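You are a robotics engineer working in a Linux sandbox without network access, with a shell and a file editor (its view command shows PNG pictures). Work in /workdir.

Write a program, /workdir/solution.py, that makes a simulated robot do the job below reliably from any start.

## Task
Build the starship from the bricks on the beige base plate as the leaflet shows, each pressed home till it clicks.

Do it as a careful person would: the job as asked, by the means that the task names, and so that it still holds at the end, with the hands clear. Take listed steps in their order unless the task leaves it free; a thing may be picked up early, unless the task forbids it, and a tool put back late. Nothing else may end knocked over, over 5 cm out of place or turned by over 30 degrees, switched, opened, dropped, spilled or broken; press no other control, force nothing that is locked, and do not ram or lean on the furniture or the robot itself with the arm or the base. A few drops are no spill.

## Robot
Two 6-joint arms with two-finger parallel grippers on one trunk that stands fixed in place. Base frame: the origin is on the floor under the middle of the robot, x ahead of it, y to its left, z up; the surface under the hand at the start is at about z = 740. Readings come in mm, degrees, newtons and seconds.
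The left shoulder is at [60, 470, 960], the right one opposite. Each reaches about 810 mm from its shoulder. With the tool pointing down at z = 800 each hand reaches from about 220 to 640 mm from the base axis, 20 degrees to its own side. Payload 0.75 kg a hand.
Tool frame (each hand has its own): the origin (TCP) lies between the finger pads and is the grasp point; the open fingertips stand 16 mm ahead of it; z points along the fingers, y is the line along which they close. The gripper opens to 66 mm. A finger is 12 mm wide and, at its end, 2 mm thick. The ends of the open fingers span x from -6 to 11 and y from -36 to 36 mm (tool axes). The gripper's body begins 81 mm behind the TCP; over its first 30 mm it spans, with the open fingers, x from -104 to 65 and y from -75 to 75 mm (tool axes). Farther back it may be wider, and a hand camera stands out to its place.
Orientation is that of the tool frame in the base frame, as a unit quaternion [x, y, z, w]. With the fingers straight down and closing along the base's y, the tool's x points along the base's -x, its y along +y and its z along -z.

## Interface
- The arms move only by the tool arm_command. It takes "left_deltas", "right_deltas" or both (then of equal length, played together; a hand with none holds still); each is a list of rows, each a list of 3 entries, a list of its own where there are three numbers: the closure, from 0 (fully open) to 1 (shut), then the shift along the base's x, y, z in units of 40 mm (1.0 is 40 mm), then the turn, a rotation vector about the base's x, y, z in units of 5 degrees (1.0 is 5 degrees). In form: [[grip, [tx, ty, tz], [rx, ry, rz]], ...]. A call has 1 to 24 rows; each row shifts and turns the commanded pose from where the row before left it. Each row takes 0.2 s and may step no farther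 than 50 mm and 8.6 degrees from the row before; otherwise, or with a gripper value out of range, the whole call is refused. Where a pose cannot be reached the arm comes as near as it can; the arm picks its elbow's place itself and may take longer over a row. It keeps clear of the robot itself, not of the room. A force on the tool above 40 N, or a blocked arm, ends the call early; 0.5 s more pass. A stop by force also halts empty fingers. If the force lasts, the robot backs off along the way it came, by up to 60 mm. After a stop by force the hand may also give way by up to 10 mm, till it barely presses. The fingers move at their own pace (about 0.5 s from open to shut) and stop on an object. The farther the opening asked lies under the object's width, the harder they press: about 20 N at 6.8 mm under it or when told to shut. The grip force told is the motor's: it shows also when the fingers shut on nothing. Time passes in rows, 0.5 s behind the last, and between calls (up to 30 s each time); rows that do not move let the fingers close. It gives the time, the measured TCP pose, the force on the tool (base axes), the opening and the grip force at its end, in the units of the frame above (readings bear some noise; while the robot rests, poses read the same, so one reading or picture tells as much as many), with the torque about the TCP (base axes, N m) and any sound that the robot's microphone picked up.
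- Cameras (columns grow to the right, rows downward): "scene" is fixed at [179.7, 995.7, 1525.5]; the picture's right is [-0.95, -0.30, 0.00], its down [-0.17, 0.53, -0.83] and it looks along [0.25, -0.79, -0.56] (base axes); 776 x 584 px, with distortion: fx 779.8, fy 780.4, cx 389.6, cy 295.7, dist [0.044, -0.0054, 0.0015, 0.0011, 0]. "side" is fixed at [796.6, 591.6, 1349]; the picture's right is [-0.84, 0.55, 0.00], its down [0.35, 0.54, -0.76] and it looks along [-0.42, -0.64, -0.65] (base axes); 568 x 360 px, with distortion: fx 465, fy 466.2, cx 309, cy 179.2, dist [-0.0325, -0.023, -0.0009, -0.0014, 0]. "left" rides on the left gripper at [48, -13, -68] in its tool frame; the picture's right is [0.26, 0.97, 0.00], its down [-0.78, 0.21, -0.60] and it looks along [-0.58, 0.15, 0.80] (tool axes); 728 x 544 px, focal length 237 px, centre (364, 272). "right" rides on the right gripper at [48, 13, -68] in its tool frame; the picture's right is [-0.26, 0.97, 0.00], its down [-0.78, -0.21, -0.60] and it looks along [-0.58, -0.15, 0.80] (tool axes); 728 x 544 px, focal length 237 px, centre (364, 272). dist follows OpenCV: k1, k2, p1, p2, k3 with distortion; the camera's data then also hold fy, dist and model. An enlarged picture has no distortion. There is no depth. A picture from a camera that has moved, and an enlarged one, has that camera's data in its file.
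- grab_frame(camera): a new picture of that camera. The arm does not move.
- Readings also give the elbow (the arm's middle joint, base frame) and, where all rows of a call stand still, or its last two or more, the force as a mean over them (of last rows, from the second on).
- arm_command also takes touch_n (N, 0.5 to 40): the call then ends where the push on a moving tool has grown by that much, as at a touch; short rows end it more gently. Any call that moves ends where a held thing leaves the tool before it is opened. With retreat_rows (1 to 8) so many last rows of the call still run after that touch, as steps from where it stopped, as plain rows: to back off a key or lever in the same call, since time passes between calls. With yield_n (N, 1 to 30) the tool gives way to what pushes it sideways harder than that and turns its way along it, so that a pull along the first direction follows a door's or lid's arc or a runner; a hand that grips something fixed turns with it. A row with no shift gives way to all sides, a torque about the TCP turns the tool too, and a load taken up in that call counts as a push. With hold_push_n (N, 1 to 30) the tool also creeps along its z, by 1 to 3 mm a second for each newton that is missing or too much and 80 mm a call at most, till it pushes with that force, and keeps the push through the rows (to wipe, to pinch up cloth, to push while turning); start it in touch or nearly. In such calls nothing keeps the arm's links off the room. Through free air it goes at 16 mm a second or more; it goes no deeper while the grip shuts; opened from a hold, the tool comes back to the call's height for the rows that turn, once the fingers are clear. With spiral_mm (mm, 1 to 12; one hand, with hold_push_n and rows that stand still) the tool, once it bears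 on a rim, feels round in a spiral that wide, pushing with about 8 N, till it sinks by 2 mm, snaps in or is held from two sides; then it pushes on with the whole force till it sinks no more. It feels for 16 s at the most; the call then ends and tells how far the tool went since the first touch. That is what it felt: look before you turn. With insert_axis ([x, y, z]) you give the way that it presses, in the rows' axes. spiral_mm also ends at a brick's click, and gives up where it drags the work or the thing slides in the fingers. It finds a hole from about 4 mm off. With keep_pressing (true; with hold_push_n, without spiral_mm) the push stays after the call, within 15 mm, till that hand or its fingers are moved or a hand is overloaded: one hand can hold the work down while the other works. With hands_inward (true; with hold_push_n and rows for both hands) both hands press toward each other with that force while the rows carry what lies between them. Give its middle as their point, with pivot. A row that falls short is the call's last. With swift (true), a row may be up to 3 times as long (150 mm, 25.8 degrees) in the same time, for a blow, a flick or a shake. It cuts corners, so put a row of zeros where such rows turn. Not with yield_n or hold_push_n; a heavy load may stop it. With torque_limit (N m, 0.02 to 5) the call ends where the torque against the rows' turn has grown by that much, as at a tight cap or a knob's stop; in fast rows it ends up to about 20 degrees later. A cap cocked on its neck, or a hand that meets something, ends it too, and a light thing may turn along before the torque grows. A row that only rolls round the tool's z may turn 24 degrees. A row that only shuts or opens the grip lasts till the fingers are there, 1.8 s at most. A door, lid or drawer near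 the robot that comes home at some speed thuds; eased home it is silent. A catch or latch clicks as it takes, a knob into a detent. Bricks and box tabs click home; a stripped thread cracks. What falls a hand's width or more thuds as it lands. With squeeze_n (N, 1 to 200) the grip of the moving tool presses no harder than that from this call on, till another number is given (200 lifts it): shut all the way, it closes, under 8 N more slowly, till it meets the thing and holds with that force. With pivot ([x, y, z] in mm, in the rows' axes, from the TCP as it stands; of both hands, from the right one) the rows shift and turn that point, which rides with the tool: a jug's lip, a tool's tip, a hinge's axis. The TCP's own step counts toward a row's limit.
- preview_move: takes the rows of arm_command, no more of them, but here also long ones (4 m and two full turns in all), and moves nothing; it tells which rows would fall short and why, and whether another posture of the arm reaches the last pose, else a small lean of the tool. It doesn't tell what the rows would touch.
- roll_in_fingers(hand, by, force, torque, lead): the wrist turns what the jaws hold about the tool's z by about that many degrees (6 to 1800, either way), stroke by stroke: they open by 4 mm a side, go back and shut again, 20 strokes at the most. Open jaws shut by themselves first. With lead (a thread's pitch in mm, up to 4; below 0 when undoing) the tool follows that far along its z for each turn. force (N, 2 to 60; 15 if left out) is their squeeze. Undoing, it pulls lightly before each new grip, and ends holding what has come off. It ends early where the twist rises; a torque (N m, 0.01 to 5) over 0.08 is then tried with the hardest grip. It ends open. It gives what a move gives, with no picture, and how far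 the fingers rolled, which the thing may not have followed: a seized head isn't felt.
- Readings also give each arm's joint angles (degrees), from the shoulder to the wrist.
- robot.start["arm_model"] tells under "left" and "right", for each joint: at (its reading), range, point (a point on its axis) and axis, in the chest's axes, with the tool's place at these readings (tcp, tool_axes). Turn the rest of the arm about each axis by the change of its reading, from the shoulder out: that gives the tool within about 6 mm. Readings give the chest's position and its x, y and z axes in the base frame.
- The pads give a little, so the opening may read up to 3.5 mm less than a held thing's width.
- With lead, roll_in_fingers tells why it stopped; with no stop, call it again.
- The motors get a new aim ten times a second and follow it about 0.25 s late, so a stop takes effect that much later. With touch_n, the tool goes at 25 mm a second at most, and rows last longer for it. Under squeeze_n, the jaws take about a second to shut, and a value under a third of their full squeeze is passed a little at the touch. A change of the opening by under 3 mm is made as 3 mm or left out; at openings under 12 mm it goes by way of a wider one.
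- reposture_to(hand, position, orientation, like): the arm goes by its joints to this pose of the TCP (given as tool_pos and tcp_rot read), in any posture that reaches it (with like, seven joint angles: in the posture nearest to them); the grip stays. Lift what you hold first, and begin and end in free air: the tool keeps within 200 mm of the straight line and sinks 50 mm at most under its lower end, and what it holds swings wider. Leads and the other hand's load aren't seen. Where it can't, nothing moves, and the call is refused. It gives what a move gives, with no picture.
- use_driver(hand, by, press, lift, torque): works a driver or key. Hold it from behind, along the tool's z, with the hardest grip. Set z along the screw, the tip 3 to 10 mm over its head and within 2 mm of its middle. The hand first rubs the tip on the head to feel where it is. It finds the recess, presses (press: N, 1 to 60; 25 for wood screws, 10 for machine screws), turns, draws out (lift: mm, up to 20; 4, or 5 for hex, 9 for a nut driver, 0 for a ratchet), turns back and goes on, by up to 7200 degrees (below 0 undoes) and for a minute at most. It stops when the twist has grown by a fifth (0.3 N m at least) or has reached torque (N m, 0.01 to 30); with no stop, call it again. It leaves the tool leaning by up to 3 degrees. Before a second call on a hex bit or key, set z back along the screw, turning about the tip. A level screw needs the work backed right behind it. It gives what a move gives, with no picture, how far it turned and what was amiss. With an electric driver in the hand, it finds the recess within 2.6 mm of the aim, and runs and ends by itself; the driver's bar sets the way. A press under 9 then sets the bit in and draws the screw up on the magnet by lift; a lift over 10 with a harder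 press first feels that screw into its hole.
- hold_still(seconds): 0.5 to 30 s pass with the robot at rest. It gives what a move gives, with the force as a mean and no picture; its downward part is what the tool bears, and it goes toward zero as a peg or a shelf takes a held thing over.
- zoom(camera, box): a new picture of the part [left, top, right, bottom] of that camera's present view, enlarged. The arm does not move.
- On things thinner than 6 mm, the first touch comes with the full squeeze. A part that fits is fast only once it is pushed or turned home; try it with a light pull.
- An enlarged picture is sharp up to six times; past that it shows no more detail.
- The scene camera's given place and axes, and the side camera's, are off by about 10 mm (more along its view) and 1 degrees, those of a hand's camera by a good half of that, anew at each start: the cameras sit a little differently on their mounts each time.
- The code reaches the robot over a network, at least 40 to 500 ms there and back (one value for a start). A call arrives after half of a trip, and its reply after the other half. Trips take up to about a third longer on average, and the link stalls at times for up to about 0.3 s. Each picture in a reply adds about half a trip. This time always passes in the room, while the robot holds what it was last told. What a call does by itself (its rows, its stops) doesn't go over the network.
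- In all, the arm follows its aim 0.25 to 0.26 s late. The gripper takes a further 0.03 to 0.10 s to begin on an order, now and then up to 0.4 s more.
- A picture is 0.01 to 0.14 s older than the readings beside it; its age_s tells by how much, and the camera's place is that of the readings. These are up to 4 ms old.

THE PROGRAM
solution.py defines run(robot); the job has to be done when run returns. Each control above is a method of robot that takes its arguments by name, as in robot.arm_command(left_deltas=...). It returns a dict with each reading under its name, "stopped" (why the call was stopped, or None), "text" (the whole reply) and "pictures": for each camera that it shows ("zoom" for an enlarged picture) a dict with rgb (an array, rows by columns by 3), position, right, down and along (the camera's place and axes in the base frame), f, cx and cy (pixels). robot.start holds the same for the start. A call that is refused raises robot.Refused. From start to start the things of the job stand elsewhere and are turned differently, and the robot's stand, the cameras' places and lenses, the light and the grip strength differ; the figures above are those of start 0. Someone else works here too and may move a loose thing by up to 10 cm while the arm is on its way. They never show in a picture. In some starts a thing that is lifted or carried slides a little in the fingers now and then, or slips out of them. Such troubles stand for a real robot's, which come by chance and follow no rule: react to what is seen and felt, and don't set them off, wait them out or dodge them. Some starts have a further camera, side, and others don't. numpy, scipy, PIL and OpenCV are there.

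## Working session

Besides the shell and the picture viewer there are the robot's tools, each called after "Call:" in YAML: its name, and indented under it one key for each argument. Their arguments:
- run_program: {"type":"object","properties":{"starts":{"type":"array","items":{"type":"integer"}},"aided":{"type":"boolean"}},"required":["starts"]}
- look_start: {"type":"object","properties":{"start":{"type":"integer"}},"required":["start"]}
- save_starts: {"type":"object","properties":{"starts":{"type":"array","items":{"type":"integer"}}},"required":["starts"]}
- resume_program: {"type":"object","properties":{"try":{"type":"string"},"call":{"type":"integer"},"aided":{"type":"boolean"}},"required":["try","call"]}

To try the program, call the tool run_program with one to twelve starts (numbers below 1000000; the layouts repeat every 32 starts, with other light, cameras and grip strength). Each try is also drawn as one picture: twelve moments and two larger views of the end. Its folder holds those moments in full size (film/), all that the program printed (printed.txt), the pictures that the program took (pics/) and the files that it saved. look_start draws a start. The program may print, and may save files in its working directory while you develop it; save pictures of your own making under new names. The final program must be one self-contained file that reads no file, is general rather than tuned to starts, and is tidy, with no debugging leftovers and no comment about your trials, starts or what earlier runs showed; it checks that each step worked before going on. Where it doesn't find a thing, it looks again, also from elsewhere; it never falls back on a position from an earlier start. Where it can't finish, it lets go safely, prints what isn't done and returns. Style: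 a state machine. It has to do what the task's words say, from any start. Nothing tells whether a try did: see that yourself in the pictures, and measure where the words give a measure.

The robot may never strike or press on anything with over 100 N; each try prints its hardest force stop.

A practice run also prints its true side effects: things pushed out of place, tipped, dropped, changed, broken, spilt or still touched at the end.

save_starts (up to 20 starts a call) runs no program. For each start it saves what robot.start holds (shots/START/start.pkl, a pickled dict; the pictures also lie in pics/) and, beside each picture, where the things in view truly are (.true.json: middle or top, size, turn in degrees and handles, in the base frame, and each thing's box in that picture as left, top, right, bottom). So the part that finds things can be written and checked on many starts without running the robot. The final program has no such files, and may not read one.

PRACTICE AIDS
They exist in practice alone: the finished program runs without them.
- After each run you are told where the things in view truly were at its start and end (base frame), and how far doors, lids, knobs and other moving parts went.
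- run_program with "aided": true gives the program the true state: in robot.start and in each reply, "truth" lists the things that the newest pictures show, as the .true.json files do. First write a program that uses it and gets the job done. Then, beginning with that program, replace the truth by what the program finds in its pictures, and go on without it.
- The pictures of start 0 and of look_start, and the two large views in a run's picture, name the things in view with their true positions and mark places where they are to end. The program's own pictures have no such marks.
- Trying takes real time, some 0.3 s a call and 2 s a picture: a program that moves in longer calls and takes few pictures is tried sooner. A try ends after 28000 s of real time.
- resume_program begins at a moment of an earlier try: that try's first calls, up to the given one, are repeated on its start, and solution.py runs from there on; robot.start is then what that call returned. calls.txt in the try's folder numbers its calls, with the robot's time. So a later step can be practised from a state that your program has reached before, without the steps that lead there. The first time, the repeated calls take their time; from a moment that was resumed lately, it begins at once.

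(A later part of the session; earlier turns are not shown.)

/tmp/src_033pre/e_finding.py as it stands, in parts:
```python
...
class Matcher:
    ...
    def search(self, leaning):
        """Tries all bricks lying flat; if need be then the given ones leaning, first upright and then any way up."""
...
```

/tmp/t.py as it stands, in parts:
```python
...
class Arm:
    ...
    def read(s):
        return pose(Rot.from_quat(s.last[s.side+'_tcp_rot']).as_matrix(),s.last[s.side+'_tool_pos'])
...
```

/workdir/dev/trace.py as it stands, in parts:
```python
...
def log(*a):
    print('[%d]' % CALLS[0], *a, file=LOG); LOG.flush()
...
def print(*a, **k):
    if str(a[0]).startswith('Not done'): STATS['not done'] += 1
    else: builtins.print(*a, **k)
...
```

```bash
cd /workdir; head -60 runs/032_start21/log.txt | cut -c1-200; echo; grep -v "  id " runs/032_start2/log.txt | head -40 | cut -c1-200
```

```text
[0] started 20:13:59
[0]      text time: 0.0
[0]      text left_tool_pos: [413.5, 380.5, 1028.8]
[0]      text left_tcp_rot: [0.001, 1.0, 0.002, -0.006]
[0]      text left_force: [0.5, 0.2, 0.4]
[0]      text left_ft_torque: [0.03, 0.01, 0.03]
[0]      text left_grip_width: 65.9
[0]      text left_grip_force: 0.0
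[0]      text left_joint angles: [14.2, 1.8, 0.0, 93.9, 0.0, 85.1, 14.1]
[0]      text left_elbow: [126.9, 453.0, 1258.0]
[0]      text right_tool_pos: [351.5, -22.2, 954.8]
[0]      text right_tcp_rot: [-0.002, 1.0, -0.008, -0.005]
[0]      text right_force: [0.4, -0.5, 1.1]
[0]      text right_ft_torque: [0.02, -0.01, 0.0]
[0]      text right_grip_width: 65.9
[0]      text right_grip_force: 0.0
[0]      text right_joint angles: [56.9, 39.9, 0.0, 49.6, 0.0, 91.6, 56.7]
[0]      text right_elbow: [190.0, -269.9, 1151.8]
[0]      text chest position: [-0.1, 0.1, 960.0]
[0]      text chest axes: [[1.0, 0.0, 0.0], [0.0, 1.0, 0.0], [0.0, 0.0, 1.0]]
[0] CALIBRATE_CAMERAS t=0 
[4]      text left_mean force: [-0.24, 0.36, 0.7]
[4]      text right_mean force: [3.74, 1.44, 0.94]
[4]      text left joints allow a turn about the tool's z of: [190.0, -150.0]
[5]      text 2.36 times; it has an f, cx and cy of its own
[5]    camera True [-5.1 -1.2  7.1  0.1  0.   0.2]
[7]      text right joints allow a turn about the tool's z of: [160.0, -190.0]
[8]    camera True [-2.2 -2.6  8.3  0.4 -0.  -0.6]
[8] CALIBRATE_ARMS t=10 
[10] CALIBRATE_ARMS t=15 
[18]      travel miss [ 74.8 116.2  43.8   0.8   0.7   0.2] joints [ 56.  62.  27.   6.  83. -44.]
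[20]      travel miss [-0.7  0.2 11.7  0.8 -0.7  0.3] joints [58. 46. 60.  1. 39. -2.]
[37] CALIBRATE_ARMS t=95 
[59]      travel miss [ 72.5 118.6  45.9   1.3   0.    1.8] joints [ 60.  64.  25.   1.  84. -39.]
[61]      travel miss [-0.  -0.4 15.9  1.5 -1.   0. ] joints [62. 47. 58. -4. 39.  1.]
[63]      travel miss [ 0.9  1.2  8.6  1.  -1.   0.2] joints [62. 56. 51. -3. 32.  1.]
[64] SURVEY t=169 [-1.3 -0.4  0.4  3.7 -1.2 -1.5] [-2.3 -0.4  0.5  4.7  0.7 -2.5]
[65]      travel miss [-4.4 -1.1 -5.3 -0.   0.   0.2] joints [  5. -21. 119.  -5.  81.   3.]
[89] IDENTIFY t=223 
[90]      travel miss [-3.1 -0.3 -6.4 -0.1  1.1  0.3] joints [  2. -15. 133.  -3.  49.  -2.]
[91]    id 91 [431. 369. 754.] black 2x2 0.82 [ 0.2  0.3 -3.5] down [-0.  0. -1.] 2.1s
[92]    id 92 [384. 439. 754.] red 2x2 slope 0.87 [-3.7 -0.3  2. ] down [ 0.1 -0.  -1. ] 2.3s
[93]    id 93 [376. 524. 746.] white 2x3 slope 0.79 [ 8.2 -4.3  0.6] down [ 0. -0. -1.] 2.1s
[94]    id 94 [345. 474. 754.] none 1.9s
[96]    id 96 [561. 289. 754.] dark grey 2x4 0.83 [-0.2 -7.5 -2.2] down [-0.  0. -1.] 1.8s
[97]    id 97 [423. 327. 754.] red 2x2 slope 0.92 [-0.4  2.2 -0.8] down [-0. -0. -1.] 2.0s
[98]    id 98 [535. 407. 754.] red 2x2 slope 0.86 [-0.8 -1.4 -2. ] down [ 0. -0. -1.] 2.0s
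[99]    id 99 [487. 303. 754.] grey 2x6 0.85 [-3.  17.1 -2.3] down [-0.  0. -1.] 1.9s
[100]    id 100 [485. 387. 754.] black round 0.72 [-2.2  1.4 -3.4] down [-0. -0. -1.] 1.7s
[101]    id 101 [331. 295. 746.] none 1.2s
[103]    id 103 [503. 545. 746.] red 2x4 0.75 [ 2.7  7.4 -0.4] down [-0. -0. -1.] 1.8s
[104]    id 104 [606. 473. 754.] none 1.7s
[106]    id 106 [611. 181. 746.] grey 2x6 0.85 [-7.  -1.   8.2] down [-0. -0. -1.] 1.8s
[107]    id 107 [624. 252. 746.] white 2x2 slope 0.74 [-0.5 -1.3 -1.4] down [-0.  0. -1.] 2.0s
[109]    id 109 [301. 177. 746.] none 1.5s
[110]    id 110 [357.  93. 754.] none 1.5s
[111]    id 111 [436. -10. 754.] white 2x4 0.88 [ 4.2  6.4 -2.4] down [-0.  0. -1.] 1.3s
[114]    id 114 [306. -74. 746.] none 1.6s
[115]    id 115 [ 321. -211.  746.] white 2x4 0.82 [ 2.4 -9.  -0.5] down [-0. -0. -1.] 1.4s
[116]    id 116 [442. -74. 754.] white 2x3 slope 0.82 [-12.7  -6.4  -1.2] down [-0.  0. -1.] 2.3s

[0] started 20:13:57
[0]      text time: 0.0
[0]      text left_tool_pos: [372.9, 187.8, 993.0]
[0]      text left_tcp_rot: [0.002, 1.0, 0.005, -0.005]
[0]      text left_force: [-1.8, 0.5, 0.5]
[0]      text left_ft_torque: [-0.03, 0.02, -0.01]
[0]      text left_grip_width: 66.0
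[0]      text left_grip_force: 0.0
[0]      text left_joint angles: [42.1, 13.5, 0.0, 85.1, 0.0, 82.2, 41.9]
[0]      text left_elbow: [155.0, 384.1, 1237.9]
[0]      text right_tool_pos: [275.9, -83.5, 1084.2]
[0]      text right_tcp_rot: [-0.003, 1.0, -0.007, -0.004]
[0]      text right_force: [-0.2, -0.7, -0.1]
[0]      text right_ft_torque: [0.0, 0.05, -0.01]
[0]      text right_grip_width: 66.0
[0]      text right_grip_force: 0.1
[0]      text right_joint angles: [60.8, 18.5, 0.0, 60.3, 0.0, 102.1, 60.5]
[0]      text right_elbow: [134.1, -338.1, 1226.3]
[0]      text chest position: [-0.1, -0.1, 959.9]
[0]      text chest axes: [[1.0, 0.0, 0.0], [0.0, 1.0, 0.0], [0.0, 0.0, 1.0]]
[0] CALIBRATE_CAMERAS t=0 
[4]      text left_mean force: [0.35, -0.28, 2.3]
[4]      text right_mean force: [3.86, 1.51, 1.24]
[4]      text left joints allow a turn about the tool's z of: [190.0, -150.0]
[5]      text 2.37 times; it has an f, cx and cy of its own
[5]    camera True [ 3.2  1.2 -9.7  0.  -0.1 -0.4]
[7]      text right joints allow a turn about the tool's z of: [150.0, -190.0]
[8]    camera True [ 3.3  4.1 -5.8 -0.1  0.3  0. ]
[8] CALIBRATE_ARMS t=9 
[34]      travel miss [-0.7  0.3 -6.4  0.1  0.4 -0.1] joints [43. 48. 55.  0. 62. -1.]
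[35] SURVEY t=72 [-0.1  0.1 -0.   0.1 -2.6 -0.3] [ 1.   0.1 -0.1 -2.4 -3.2  6.1]
[60] IDENTIFY t=118 
[125]      travel miss [ 0.5 -0.7  6.5 -0.3 -0.5 -0. ] joints [-21.  51.  59.   4.  44.  -9.]
[126] SEARCH t=313 
[127]      travel miss [-2.9 -0.4 -5.5 -0.4  1.2 -0.2] joints [ 15. -19. 124.   3.  77.  10.]
[130]    find_plate True [ 0.1  0.  -0.1  0.1 -0.1  0.1]
[130] SURVEY t=329 [-0.1  0.1 -0.   0.1 -2.6 -0.3] [ 1.   0.1 -0.1 -2.4 -3.2  6.1]
[155] IDENTIFY t=373 
[186]      travel miss [-2.1 -2.4 -5.1 -0.3  1.3 -0.3] joints [ 16. -19. 124.   2.  77.  10.]
[192]      travel miss [-2.6  1.8 -5.5  0.3  1.1  0.2] joints [ 17. -19. 124.  -0.  76.  17.]
```

```bash
cd /workdir; cat > /tmp/fl.py <<'E'
import re,glob,sys
for d in sorted(glob.glob('/workdir/runs/0[23]*_start*')):
    try: L=open(d+'/log.txt').read().split('\n')
    except: continue
    down=None; g=None; sd=None; out=None
    for l in L:
        m=re.search(r' id \d+ \[(.*?)\] (.*) down \[(.*?)\]',l)
        if m:
            if sd and out:
                nd=[float(x) for x in m.group(3).split()]
                if abs(out[2]+1)>0.15 or abs(nd[2]+1)>0.15: print(d[-11:],g,'|',sd,'| from',out,'to',nd,m.group(2)[:45])
                sd=None
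            down=[float(x) for x in m.group(3).split()]
        elif sd and re.search(r' id \d+ .*none',l): sd+=' LOST'
        m=re.search(r'\[(\d+)\] GRASP t=\d+ (.*?) for .* at (\[.*?\]): (\w)\w+ cost (\S+) tilt (\S+) heading (\S+)',l)
        if m: g='%s %s %s t%s'%(m.group(1),m.group(2),m.group(4),m.group(6)); out=down; sd=None; state=0
        if 'SET_DOWN' in l: state=1
        m=re.search(r'setting_down (\S+) (\[.*?\]) tilt (\S+)',l)
        if m and state: sd='%s T%s'%(m.group(2),m.group(3))
E
python3 /tmp/fl.py | cut -c1-210
```

```text
028_start24 362 red 2x2 slope r t-13 | [382.  -8. 770.] T10 | from [0.3, 0.6, -0.7] to [-0.0, 0.0, -1.0] red 2x2 slope 0.72 [-0.4 -1.4 -0.5]
030_start33 356 white 2x3 slope l t-24 | [445. 115. 771.] T20 | from [-1.0, 0.0, -0.0] to [-0.0, 0.0, -1.0] white 2x3 slope 0.81 [ 4.8  4.8 -0.4]
030_start41 120 red 2x2 slope r t0 | [370.   5. 772.] T5 | from [0.6, -0.0, 0.8] to [0.6, -0.0, 0.8] red 2x2 slope 0.78 [0.4 0.7 1.5]
030_start41 141 red 2x2 slope r t5 | [370.   5. 771.] T5 | from [0.6, -0.0, 0.8] to [0.6, -0.0, 0.8] red 2x2 slope 0.77 [ 0.5 -0.6  1. ]
030_start41 158 red 2x2 slope r t4 | [370.   5. 769.] T5 | from [0.6, 0.0, 0.8] to [0.6, -0.0, 0.8] red 2x2 slope 0.79 [-0.2 -0.3  1.3]
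030_start41 174 red 2x2 slope r t5 | [371.   5. 769.] T5 | from [0.6, 0.0, 0.8] to [0.6, -0.0, 0.8] red 2x2 slope 0.78 [ 0.1 -0.7  1.2]
030_start41 193 red 2x2 slope r t4 | [371.   5. 768.] T5 | from [0.6, 0.0, 0.8] to [0.6, 0.0, 0.8] red 2x2 slope 0.75 [-0.1 -0.5  0.7]
030_start43 160 white 2x3 slope r t5 | [ 439. -299.  770.] T-35 | from [-1.0, 0.0, 0.0] to [-0.0, 0.0, -1.0] white 2x3 slope 0.76 [ 8.2 -2.2 -0. ]
030_start44 119 red 2x2 slope r t0 | [ 459. -180.  770.] T0 | from [0.6, -0.0, 0.8] to [0.6, 0.0, 0.8] red 2x2 slope 0.82 [-1.  -0.5  1.7]
030_start44 136 red 2x2 slope r t0 | [ 458. -186.  769.] T0 | from [0.6, 0.0, 0.8] to [0.7, 0.0, 0.8] red 2x2 slope 0.88 [0.1 0.3 0.3]
030_start44 152 red 2x2 slope r t0 | [ 457. -186.  769.] T0 | from [0.6, 0.0, 0.8] to [0.6, 0.0, 0.8] red 2x2 slope 0.88 [-0.6 -0.1  0.5]
030_start44 169 red 2x2 slope r t0 | [ 457. -186.  769.] T0 | from [0.6, 0.0, 0.8] to [0.6, 0.0, 0.8] red 2x2 slope 0.86 [-1.3 -1.2  0.5]
030_start44 185 red 2x2 slope r t0 | [ 457. -186.  769.] T0 | from [0.6, 0.0, 0.8] to [0.6, 0.0, 0.8] red 2x2 slope 0.88 [-0.3  0.5  0.3]
030_start45 128 grey 2x6 r t-35 | [ 401. -159.  769.] T45 | from [-0.0, -0.0, 1.0] to [-0.0, 1.0, 0.0] grey 2x6 0.92 [ 1.   0.2 -0.3]
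030_start45 146 grey 2x6 r t-29 | [ 512. -182.  771.] T29 | from [-0.0, 1.0, -0.0] to [0.0, 0.0, -1.0] grey 2x6 0.92 [-0.3 -1.9  0.1]
030_start45 164 dark grey 2x4 l t39 | [487.  56. 777.] T25 | from [-0.0, 0.0, 1.0] to [0.0, 0.0, 1.0] dark grey 2x4 0.87 [0.4 3.9 0.4]
030_start45 183 dark grey 2x4 r t44 | [ 405. -158.  766.] T-35 | from [-0.0, -0.0, 1.0] to [-0.1, -1.0, -0.1] dark grey 2x4 0.90 [ 0.8 -0.9 -2.6]
030_start45 201 dark grey 2x4 r t-30 | [ 558. -120.  770.] T25 | from [0.0, -1.0, -0.0] to [0.0, 0.0, -1.0] dark grey 2x4 0.85 [-3.  -2.9 -0.2]
030_start45 220 red 2x2 slope l t39 | [375.  99. 767.] T-25 | from [-0.0, -1.0, 0.0] to [-1.0, 0.0, -0.0] red 2x2 slope 0.82 [-2.1 -0.3 -3.8]
030_start45 241 red 2x2 slope l t-14 | [478.  47. 770.] T40 | from [-1.0, 0.0, 0.0] to [-0.0, -0.0, -1.0] red 2x2 slope 0.88 [0.1 4.  0. ]
030_start47 376 dark grey 2x4 l t0 | [394.  -8. 771.] T10 | from [0.0, -0.0, 1.0] to [-0.0, -0.0, 1.0] dark grey 2x4 0.86 [-1.2  1.5 -0.9]
030_start50 101 white 2x4 l t25 | [432.  82. 767.] T-29 | from [-0.0, 1.0, 0.0] to [0.0, -0.0, -1.0] white 2x4 0.76 [-6.  -3.1  0.4]
030_start53 106 black round r t-30 | [371.   4. 769.] T45 | from [-0.0, -0.0, 1.0] to [-0.1, 1.0, 0.0] black round 0.69 [-2.5 -5.2 -0.8]
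030_start53 127 black round r t0 | [375.   4. 767.] T50 | from [-0.1, 1.0, 0.0] to [0.0, 0.0, -1.0] black round 0.79 [-6.  -1.4 -1.2]
030_start53 149 blue 2x2 slope l t-29 | [400.  44. 768.] T20 | from [-0.0, 1.0, 0.0] to [-1.0, -0.0, 0.0] blue 2x2 slope 0.79 [-9.5  4.4 -0.1]
030_start53 167 blue 2x2 slope l t-30 | [486.   7. 769.] T29 | from [-1.0, 0.0, 0.0] to [0.0, 0.0, -1.0] blue 2x2 slope 0.87 [-1.8  1.2 -0.4]
030_start54 130 white 2x4 r t0 | [ 383. -101.  769.] T0 | from [-0.0, 1.0, 0.0] to [-0.0, 1.0, -0.0] white 2x4 0.72 [ 3.6  5.  -0.7]
030_start54 152 white 2x4 r t-34 | [380.   1. 771.] T20 | from [0.0, 1.0, -0.0] to [0.0, 0.0, -1.0] white 2x4 0.89 [-0.6 -0.3 -0.4]
030_start58 144 white 2x3 slope l t-12 | [553. 135. 773.] T20 | from [-0.6, -0.0, -0.8] to [-0.0, 0.0, -1.0] white 2x3 slope 0.81 [ 1.6 -0.8 -1. ]
030_start58 161 white 2x2 slope l t25 | [430. 164. 770.] T-20 | from [-0.0, 1.0, 0.0] to [0.6, 0.0, 0.8] white 2x2 slope 0.89 [-1.6 -4.8 -1.6]
030_start58 178 white 2x2 slope l t0 | [432. 169. 769.] T0 | from [0.6, 0.0, 0.8] to [0.6, -0.0, 0.8] white 2x2 slope 0.89 [-0.   0.2 -1.1]
030_start58 195 white 2x2 slope l t0 | [434. 171. 769.] T0 | from [0.6, -0.0, 0.8] to [0.6, 0.0, 0.8] white 2x2 slope 0.89 [-1.  -0.2 -0.9]
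030_start58 211 white 2x2 slope l t0 | [432. 168. 769.] T0 | from [0.6, -0.0, 0.8] to [0.6, -0.0, 0.8] white 2x2 slope 0.87 [ 0.1  0.3 -0.8]
030_start58 227 white 2x2 slope l t0 | [434. 171. 770.] T0 | from [0.6, -0.0, 0.8] to [0.6, -0.0, 0.8] white 2x2 slope 0.89 [-0.1  0.4 -1. ]
/032_start0 1100 blue 2x2 slope l t34 | [379.   6. 773.] T25 | from [0.6, -0.0, 0.8] to [0.6, 0.0, 0.8] blue 2x2 slope 0.93 [-0.4  0.5  0.1]
/032_start0 1119 blue 2x2 slope r t-35 | [366.   4. 788.] T59 LOST LOST LOST LOST | from [0.6, 0.0, 0.8] to [0.6, 0.0, 0.8] blue 2x2 slope 0.86 [-0.7 -1.7 -1.9]
032_start21 1109 black round r t-35 | [394.  43. 770.] T40 | from [-0.0, 0.0, 1.0] to [0.1, 1.0, 0.0] black round 0.54 [-4.7 -0.5 -1.9]
032_start21 1129 black round l t19 | [390.  59. 768.] T-29 | from [0.0, 1.0, 0.0] to [-0.0, -0.0, -1.0] black round 0.87 [ 4.7  1.9 -3. ]
032_start21 1241 blue 2x2 slope l t-10 | [373.  38. 768.] T45 | from [-0.0, 1.0, 0.0] to [-1.0, -0.0, -0.0] blue 2x2 slope 0.77 [-8.6 -3.5 -1.1]
032_start21 1260 blue 2x2 slope l t19 | [391.  93. 769.] T-29 | from [-1.0, -0.0, 0.0] to [-0.0, -0.0, -1.0] blue 2x2 slope 0.91 [ 5.5  2.3 -0.7]
032_start33 757 white 2x2 slope l t14 | [376. 138. 769.] T-40 | from [-1.0, -0.0, 0.1] to [-0.0, -0.0, -1.0] white 2x2 slope 0.76 [-6.6 -2.5 -0.9]
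032_start41 1187 red 2x2 slope r t-35 | [366. -52. 788.] T59 LOST LOST LOST | from [0.6, 0.0, 0.8] to [-1.0, -0.0, -0.0] red 2x2 slope 0.86 [-20.7  -3.4   4. ]
032_start41 1217 red 2x2 slope l t30 | [385. -21. 767.] T-29 | from [-1.0, 0.0, 0.0] to [-0.0, -0.0, -1.0] red 2x2 slope 0.93 [ 1.   2.  -0.6]
032_start43 1231 white 2x3 slope r t5 | [ 440. -290.  769.] T-40 | from [-1.0, 0.0, 0.0] to [-0.0, 0.0, -1.0] white 2x3 slope 0.76 [ 6.3 -3.6 -0. ]
032_start44 1257 red 2x2 slope r t-29 | [ 426. -190.  795.] T65 LOST LOST LOST LOST | from [0.6, -0.0, 0.8] to [0.6, 0.0, 0.8] red 2x2 slope 0.85 [-2.  -0.6  0.6]
032_start44 1288 red 2x2 slope r t-30 | [ 426. -178.  795.] T65 LOST LOST LOST | from [0.6, 0.0, 0.8] to [-0.0, 0.0, -1.0] red 2x2 slope 0.72 [-3.9 -0.6  2.3]
032_start45 155 dark grey 2x4 l t40 | [388.  26. 779.] T-40 | from [-0.0, 0.0, 1.0] to [1.0, -0.0, 0.0] white 2x3 0.72 [1.2 2.6 1.7]
032_start45 213 dark grey 2x4 r t19 | [ 394. -132.  776.] T-25 | from [1.0, -0.0, -0.0] to [0.0, -0.1, -1.0] dark grey 2x4 0.94 [ 0.4  0.5 -2.9]
032_start45 595 grey 2x6 r t-24 | [ 400. -158.  770.] T45 | from [-0.0, 0.0, 1.0] to [-0.0, 1.0, 0.0] grey 2x6 0.93 [ 3.7 -2.4 -0.5]
032_start45 612 grey 2x6 r t-29 | [ 536. -182.  770.] T29 | from [-0.0, 1.0, -0.0] to [-0.0, -0.0, -1.0] grey 2x6 0.93 [-0.1 -0.5  0.3]
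032_start47 323 white 2x4 r t0 | [395. -52. 769.] T0 | from [0.0, -0.0, 1.0] to [0.0, -0.0, 1.0] white 2x4 0.82 [ 0.3 -0.2 -0.8]
032_start47 341 white 2x4 l t45 | [397.   4. 765.] T-35 | from [0.0, 0.0, 1.0] to [0.0, 1.0, 0.0] white 2x4 0.76 [ 0.2  2.3 -0.2]
032_start47 360 white 2x4 r t24 | [399. -42. 767.] T-35 | from [0.0, 1.0, 0.0] to [-0.0, -0.0, -1.0] white 2x4 0.78 [ 3.8 -2.  -0.8]
032_start47 1049 red 2x2 slope l t-34 | [388.  12. 772.] T-25 | from [0.0, 1.0, 0.0] to [-0.0, 1.0, 0.0] red 2x2 slope 0.87 [-0.  -0.3 -1.1]
032_start47 1072 red 2x2 slope r t19 | [388. -56. 766.] T-35 | from [-0.0, 1.0, 0.0] to [-1.0, 0.0, 0.0] red 2x2 slope 0.84 [ 6.  -6.8 -1. ]
032_start47 1089 red 2x2 slope r t19 | [ 376. -118.  767.] T-35 | from [-1.0, 0.0, -0.0] to [0.0, 0.0, -1.0] red 2x2 slope 0.91 [-3.   3.4 -0.6]
032_start50 326 white 2x4 l t25 | [419.  43. 767.] T-35 | from [0.0, -1.0, 0.0] to [0.1, 0.0, -1.0] white 2x4 0.73 [-2.   1.   0.5]
032_start54 289 white 2x4 r t25 | [ 392. -134.  767.] T-35 | from [-0.0, 1.0, 0.0] to [0.0, -0.1, -1.0] white 2x4 0.64 [-1.   1.3 -0.3]
032_start58 769 white 2x2 slope l t20 | [537. 161. 772.] T20 | from [-0.0, 1.0, 0.0] to [-0.0, 1.0, -0.0] white 2x2 slope 0.82 [-0.4  0.2 -1.1]
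032_start58 786 white 2x2 slope l t0 | [482. 170. 774.] T50 | from [-0.0, 1.0, 0.0] to [-1.0, -0.0, -0.0] white 2x2 slope 0.75 [ 4.5 10.  -2.6]
032_start58 803 white 2x2 slope l t-10 | [390. 153. 770.] T45 | from [-1.0, -0.0, 0.0] to [-0.0, 0.0, -1.0] white 2x2 slope 0.83 [-1.7 -2.3 -1. ]
```

```bash
cd /workdir; cat dev/flip2.py; cat dev/snap.py; cat dev/ed.py; cat dev/env.py; grep -n "mass_centre\|middle" src/b_shapes.py; awk -F'[][]' '$2>=1345' runs/032_start44/log.txt | cut -c1-180 | head -30
```

```text
from env import *
import types
start=pickle.load(open('/workdir/shots/6/start.pkl','rb'))
class R: start=start
arms=[Arm(R,s,Counter()) for s in ('left','right')]
run=sys.argv[1]; sc=Scene(); sc.board,sc.rim,sc.clutter,sc.ground,sc.board_corners=pickle.load(open(f'/workdir/runs/{run}/scene.pkl','rb'))
st=[m for m in pickle.load(open(f'/workdir/runs/{run}/pics.pkl','rb')) if m['tag']=='inspect'][0]['before']
sc.plate=st['plate']; others=[Brick(c,SHAPES[n],p) for c,n,p in st['bricks']]
pl=Planner(sc,arms); rng=np.random.default_rng(int(sys.argv[2]))
def tilt_of(T): return np.degrees(np.arctan2(-T[2, 0], -T[2, 2]))
for trial in range(14):
    part=LEAFLET[rng.integers(19)] if trial%2 else LEAFLET[[2,5,11][trial%3]]; s=part.shape; downs=resting_downs(s); down=downs[rng.integers(1,len(downs))] if trial%2 else downs[-1]
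    old=others[rng.integers(len(others))]; sc.bricks=[o for o in others if o is not old]; sc.built=[p for p in LEAFLET if p.step<part.step]
    b=Brick(part.colour,s,pose(turn(Z*rng.uniform(0,360))@turn_onto(down,-Z),old.pose[:3,3]+Z*10)); b.pose=sc.fallen(b); sc.bricks.append(b)
    line='%s %s at %s:'%(s.name,down.round(1),b.pose[:2,3].round()); t=time.time()
    for k in range(6):
        p=pl.picking(b,part)
        if p.cost==np.inf: line+=' INF'; break
        line+=' | %s%.0f%s T%d'%(p.arm.side[0],p.cost,'!'*int(p.cramped),tilt_of(b.pose@p.askew))
        sc.bricks.remove(b); held=inverse(p.held); c=pl.placing(p.arm,p.held[None],part)[0][0]; p.arm.opening=15
        c2,T=pl.setting_down(p.arm,b,held,part)
        if not(c>SET_DOWN and c>c2): line+=' place %.0f'%c; break
        b.pose=T@held; fall=sc.relief(T[:3,3]).drop(apply(b.pose,s.extremes)); b.pose=sc.fallen(b); b.moves+=1; sc.bricks.append(b)
        line+=' >%.0f T%d h%.0f %s'%(c2,tilt_of(T),fall,(-b.pose[2,:3]).round(1))
    print(line,'%.1fs'%(time.time()-t))


# ---- development only: snapshots of the state, for resuming ----
import io, zlib, base64, pickle
BIG = ('ground', 'board', 'rim', 'clutter')
def freeze(b):
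    special = {id(b.arm.robot): ('robot',), id(PLATE): ('plate',), **{id(s): ('shape', n) for n, s in SHAPES.items()}, **{id(p): ('part', k) for k, p in enumerate(LEAFLET)},
               **{id(getattr(b.scene, n)): ('big', n) for n in BIG if getattr(b.scene, n) is not None}, **{id(a.lens.rgb): ('rgb', a.lens.rgb.shape) for a in b.arms},
               **{id(a.lens.free): ('free', a.lens.free.shape) for a in b.arms}, **{id(a.reply): ('reply',) for a in b.arms}}
    class P(pickle.Pickler):
        def persistent_id(self, o):
            if isinstance(o, type) and globals().get(o.__name__) is o and o is not Counter: return ('cls', o.__name__)
            return special.get(id(o))
    f = io.BytesIO(); P(f, 4).dump(b); return f.getvalue()
def thaw(data, big, robot):
    class U(pickle.Unpickler):
        def persistent_load(self, p):
            k = p[0]
            return (robot if k == 'robot' else PLATE if k == 'plate' else SHAPES[p[1]] if k == 'shape' else LEAFLET[p[1]] if k == 'part' else big[p[1]] if k == 'big' else
                    np.zeros(p[1], np.uint8) if k == 'rgb' else np.ones(p[1], np.uint8) if k == 'free' else dict(robot.start, stopped=None) if k == 'reply' else globals()[p[1]])
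    return U(io.BytesIO(data)).load()
def sub(path, old, new):
    path = '/workdir/' + path; s = open(path).read(); assert s.count(old) == 1, (path, old, s.count(old)); open(path, 'w').write(s.replace(old, new))
def between(path, first, last, new):
    """replace from the line starting with first up to (not including) the line starting with last"""
    path = '/workdir/' + path; s = open(path).read(); assert s.count(first) == 1, (first, s.count(first)); a = s.index(first); b = s.index(last, a + 1) if last else len(s)
    open(path, 'w').write(s[:a] + new + s[b:])
import glob, pickle, json, time, sys, os
for _f in sorted(glob.glob('/workdir/src/*.py')): exec(compile(open(_f).read(),_f,'exec'))
from data import load
from mont import mont
from truth import truth
np.set_printoptions(precision=2,suppress=True,linewidth=170)
def campose(c):
    return pose(Rotation.from_matrix(np.array([c['right'],c['down'],c['along']]).T).as_matrix(),c['position'])
def pic_of(e):
    c=e['cam']; return Picture(cv2.imread(e['file'])[...,::-1].copy(),c['f'],(c['cx']-0.5,c['cy']-0.5),campose(c))
def reading(e):
    h=e['side']; return pose(Rotation.from_quat(e['last'][h+'_tcp_rot']).as_matrix(),e['last'][h+'_tool_pos'])
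def draw(pic,parts,where,im=None,col=(255,0,255),blockers=(),gain=1):
    if im is None: im=np.clip(np.float32(pic.rgb[...,::-1])*gain,0,255).astype(np.uint8).copy()
    P=visible_edges(pic,parts,where,blockers)[0]
    for u in pic.project(apply(where,P)):
        x,y=np.round(u).astype(int)
        if 0<=x<im.shape[1] and 0<=y<im.shape[0]: im[y,x]=col; im[y,min(x+1,im.shape[1]-1)]=col
    return im
def run_pics(folder):
    metas=pickle.load(open(folder+'/pics.pkl','rb')); files=sorted(glob.glob(folder+'/pics/*_zoom.png'),key=lambda f:int(os.path.basename(f).split('_')[0]))
    for m,f in zip(metas,files): m['file']=f
    return metas
def picture_of(m):
    p=Picture(brightened(cv2.imread(m['file'])[...,::-1]),m['focal'],m['centre'],m['camera'])
    return p.without([apply(m["tool"],finger_corners(m["opening"],k,65.0)) for k in (-1,1)],0.5)
    for side in (-1,1):
        c=p.project(apply(m['tool'],finger_corners(m['opening'],side,45.0))); o=cv2.convexHull(np.int32(c.clip(-9999,9999)))
        cv2.fillConvexPoly(p.free,o,0); cv2.polylines(p.free,[o],True,0,int(p.focal/60)+1)
    return p
def fingers_of(m): return [(Solid(finger_corners(m['opening'],s,45.0),spacing=99),m['tool'],0.5) for s in (-1,1)]
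def shape_named(n):
    return next(s for s in SHAPES.values() if s.form+str(s.length)==n)
40:    def add_circle(self, middle, radius, facing, hollow=False, walled=True, count=12):
43:            self.rows.append([*(middle + radius * out), -out[1], out[0], 0, *facing, *(out if walled else facing),
123:    """A brick two studs wide. Its origin is the middle of its body; a slope falls toward +x."""
146:    shape.middle = X * (1.0 - length) * (form == "slope")
147:    shape.mass_centre = shape.middle + Z * (0.5 if form == "slope" else 1.7)
[1346]    press    out [0.39 0.15] h 0.54 rot [ 0.3 -0.1 -0. ] mid h 0.55 mis 0.10 b 0.83 pl 0.63 0.62 [ 0.1  0.1  0.  -0. ] Fz 12.6
[1347]      HEARD click
[1347]    push 21 F [-1.5, -2.4, 18.4]
[1348]    push 2 F [-5.4, -7.5, -0.3]
[1348] RELEASE t=2184 
[1351]    verify   out [0.19 0.17] h -0.24 rot [ 0.1 -0.2 -0.1] mid h -0.24 mis 0.38 b 0.83 pl 0.65 0.67 [-0.2 -0.5 -0.1  0. ] Fz -4.1
[1351] ACCEPT t=2188 {'click': 1, 'pop': 0}
[1351] CHOOSE t=2188 built 18, loose 1 drift [-5.  14.2 -4.7]
[1351] SEARCH t=2188 
[1353]    find_plate True [ 0.1  0.2  1.5 -0.2 -0.  -0.2]
[1353] SURVEY t=2193 [-0.3  0.1  0.  -0.  -0.3 -1.5] [-1.1  0.1 -0.2  2.8 -0.4  0.5]
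[1354]      travel miss [-2.9  0.1 -6.7  0.1  1.4 -0.1] joints [  2. -23. 121.  -3.  81.  -4.]
[1358]      travel miss [ 3.4 -0.4 -5.7  0.1  0.2 -0.1] joints [ 1. 25. 65. -3. 81. -2.]
[1378] IDENTIFY t=2245 
[1380]      travel miss [ 0.8 -1.6 -6.2 -0.2  0.2 -0. ] joints [ 46.  35.  76. -10.  59.  34.]
[1381]    id 1381 [468. -92. 758.] none 1.8s
[1381] CHOOSE t=2251 built 18, loose 1 drift [-4.9 14.4 -4.9]
[1381] SEARCH t=2251 
[1383]    find_plate True [-0.  -0.3  0.1 -0.1 -0.   0. ]
[1383] SURVEY t=2257 [-0.3  0.1  0.  -0.  -0.3 -1.5] [-1.1  0.1 -0.2  2.8 -0.4  0.5]
[1384]      travel miss [-3.9 -1.2 -7.4  0.1  1.3 -0. ] joints [  2. -23. 121.  -3.  81.   1.]
[1386]      travel miss [ 1.1  0.2 -6.7  0.1  0.5 -0.1] joints [ 2.  7. 90. -3. 83.  0.]
[1388]      travel miss [ 0.8  0.1 -6.8  0.   0.3 -0.1] joints [ 2. 25. 64. -3. 82. -0.]
[1408] IDENTIFY t=2309 
[1410]      travel miss [ 0.3 -1.  -7.3 -0.3  0.5 -0.1] joints [ 40.  38.  70.   5.  62. -38.]
[1411]    id 1411 [468. -91. 758.] none 5.3s
[1412]      travel miss [-2.2  1.2 -6.5 -0.1  0.2  0.1] joints [ 26.  51.  54.  24.  51. -53.]
[1413]    id 1413 [619. -83. 751.] white 2x3 slope 0.66 [ 2.1 -1.1 -0.5] down [ 0.3 -0.4 -0.9] 4.7s
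[1413] CHOOSE t=2324 built 18, loose 1 drift [-4.9 14.1 -4.9]
[1413] SEARCH t=2324 
```

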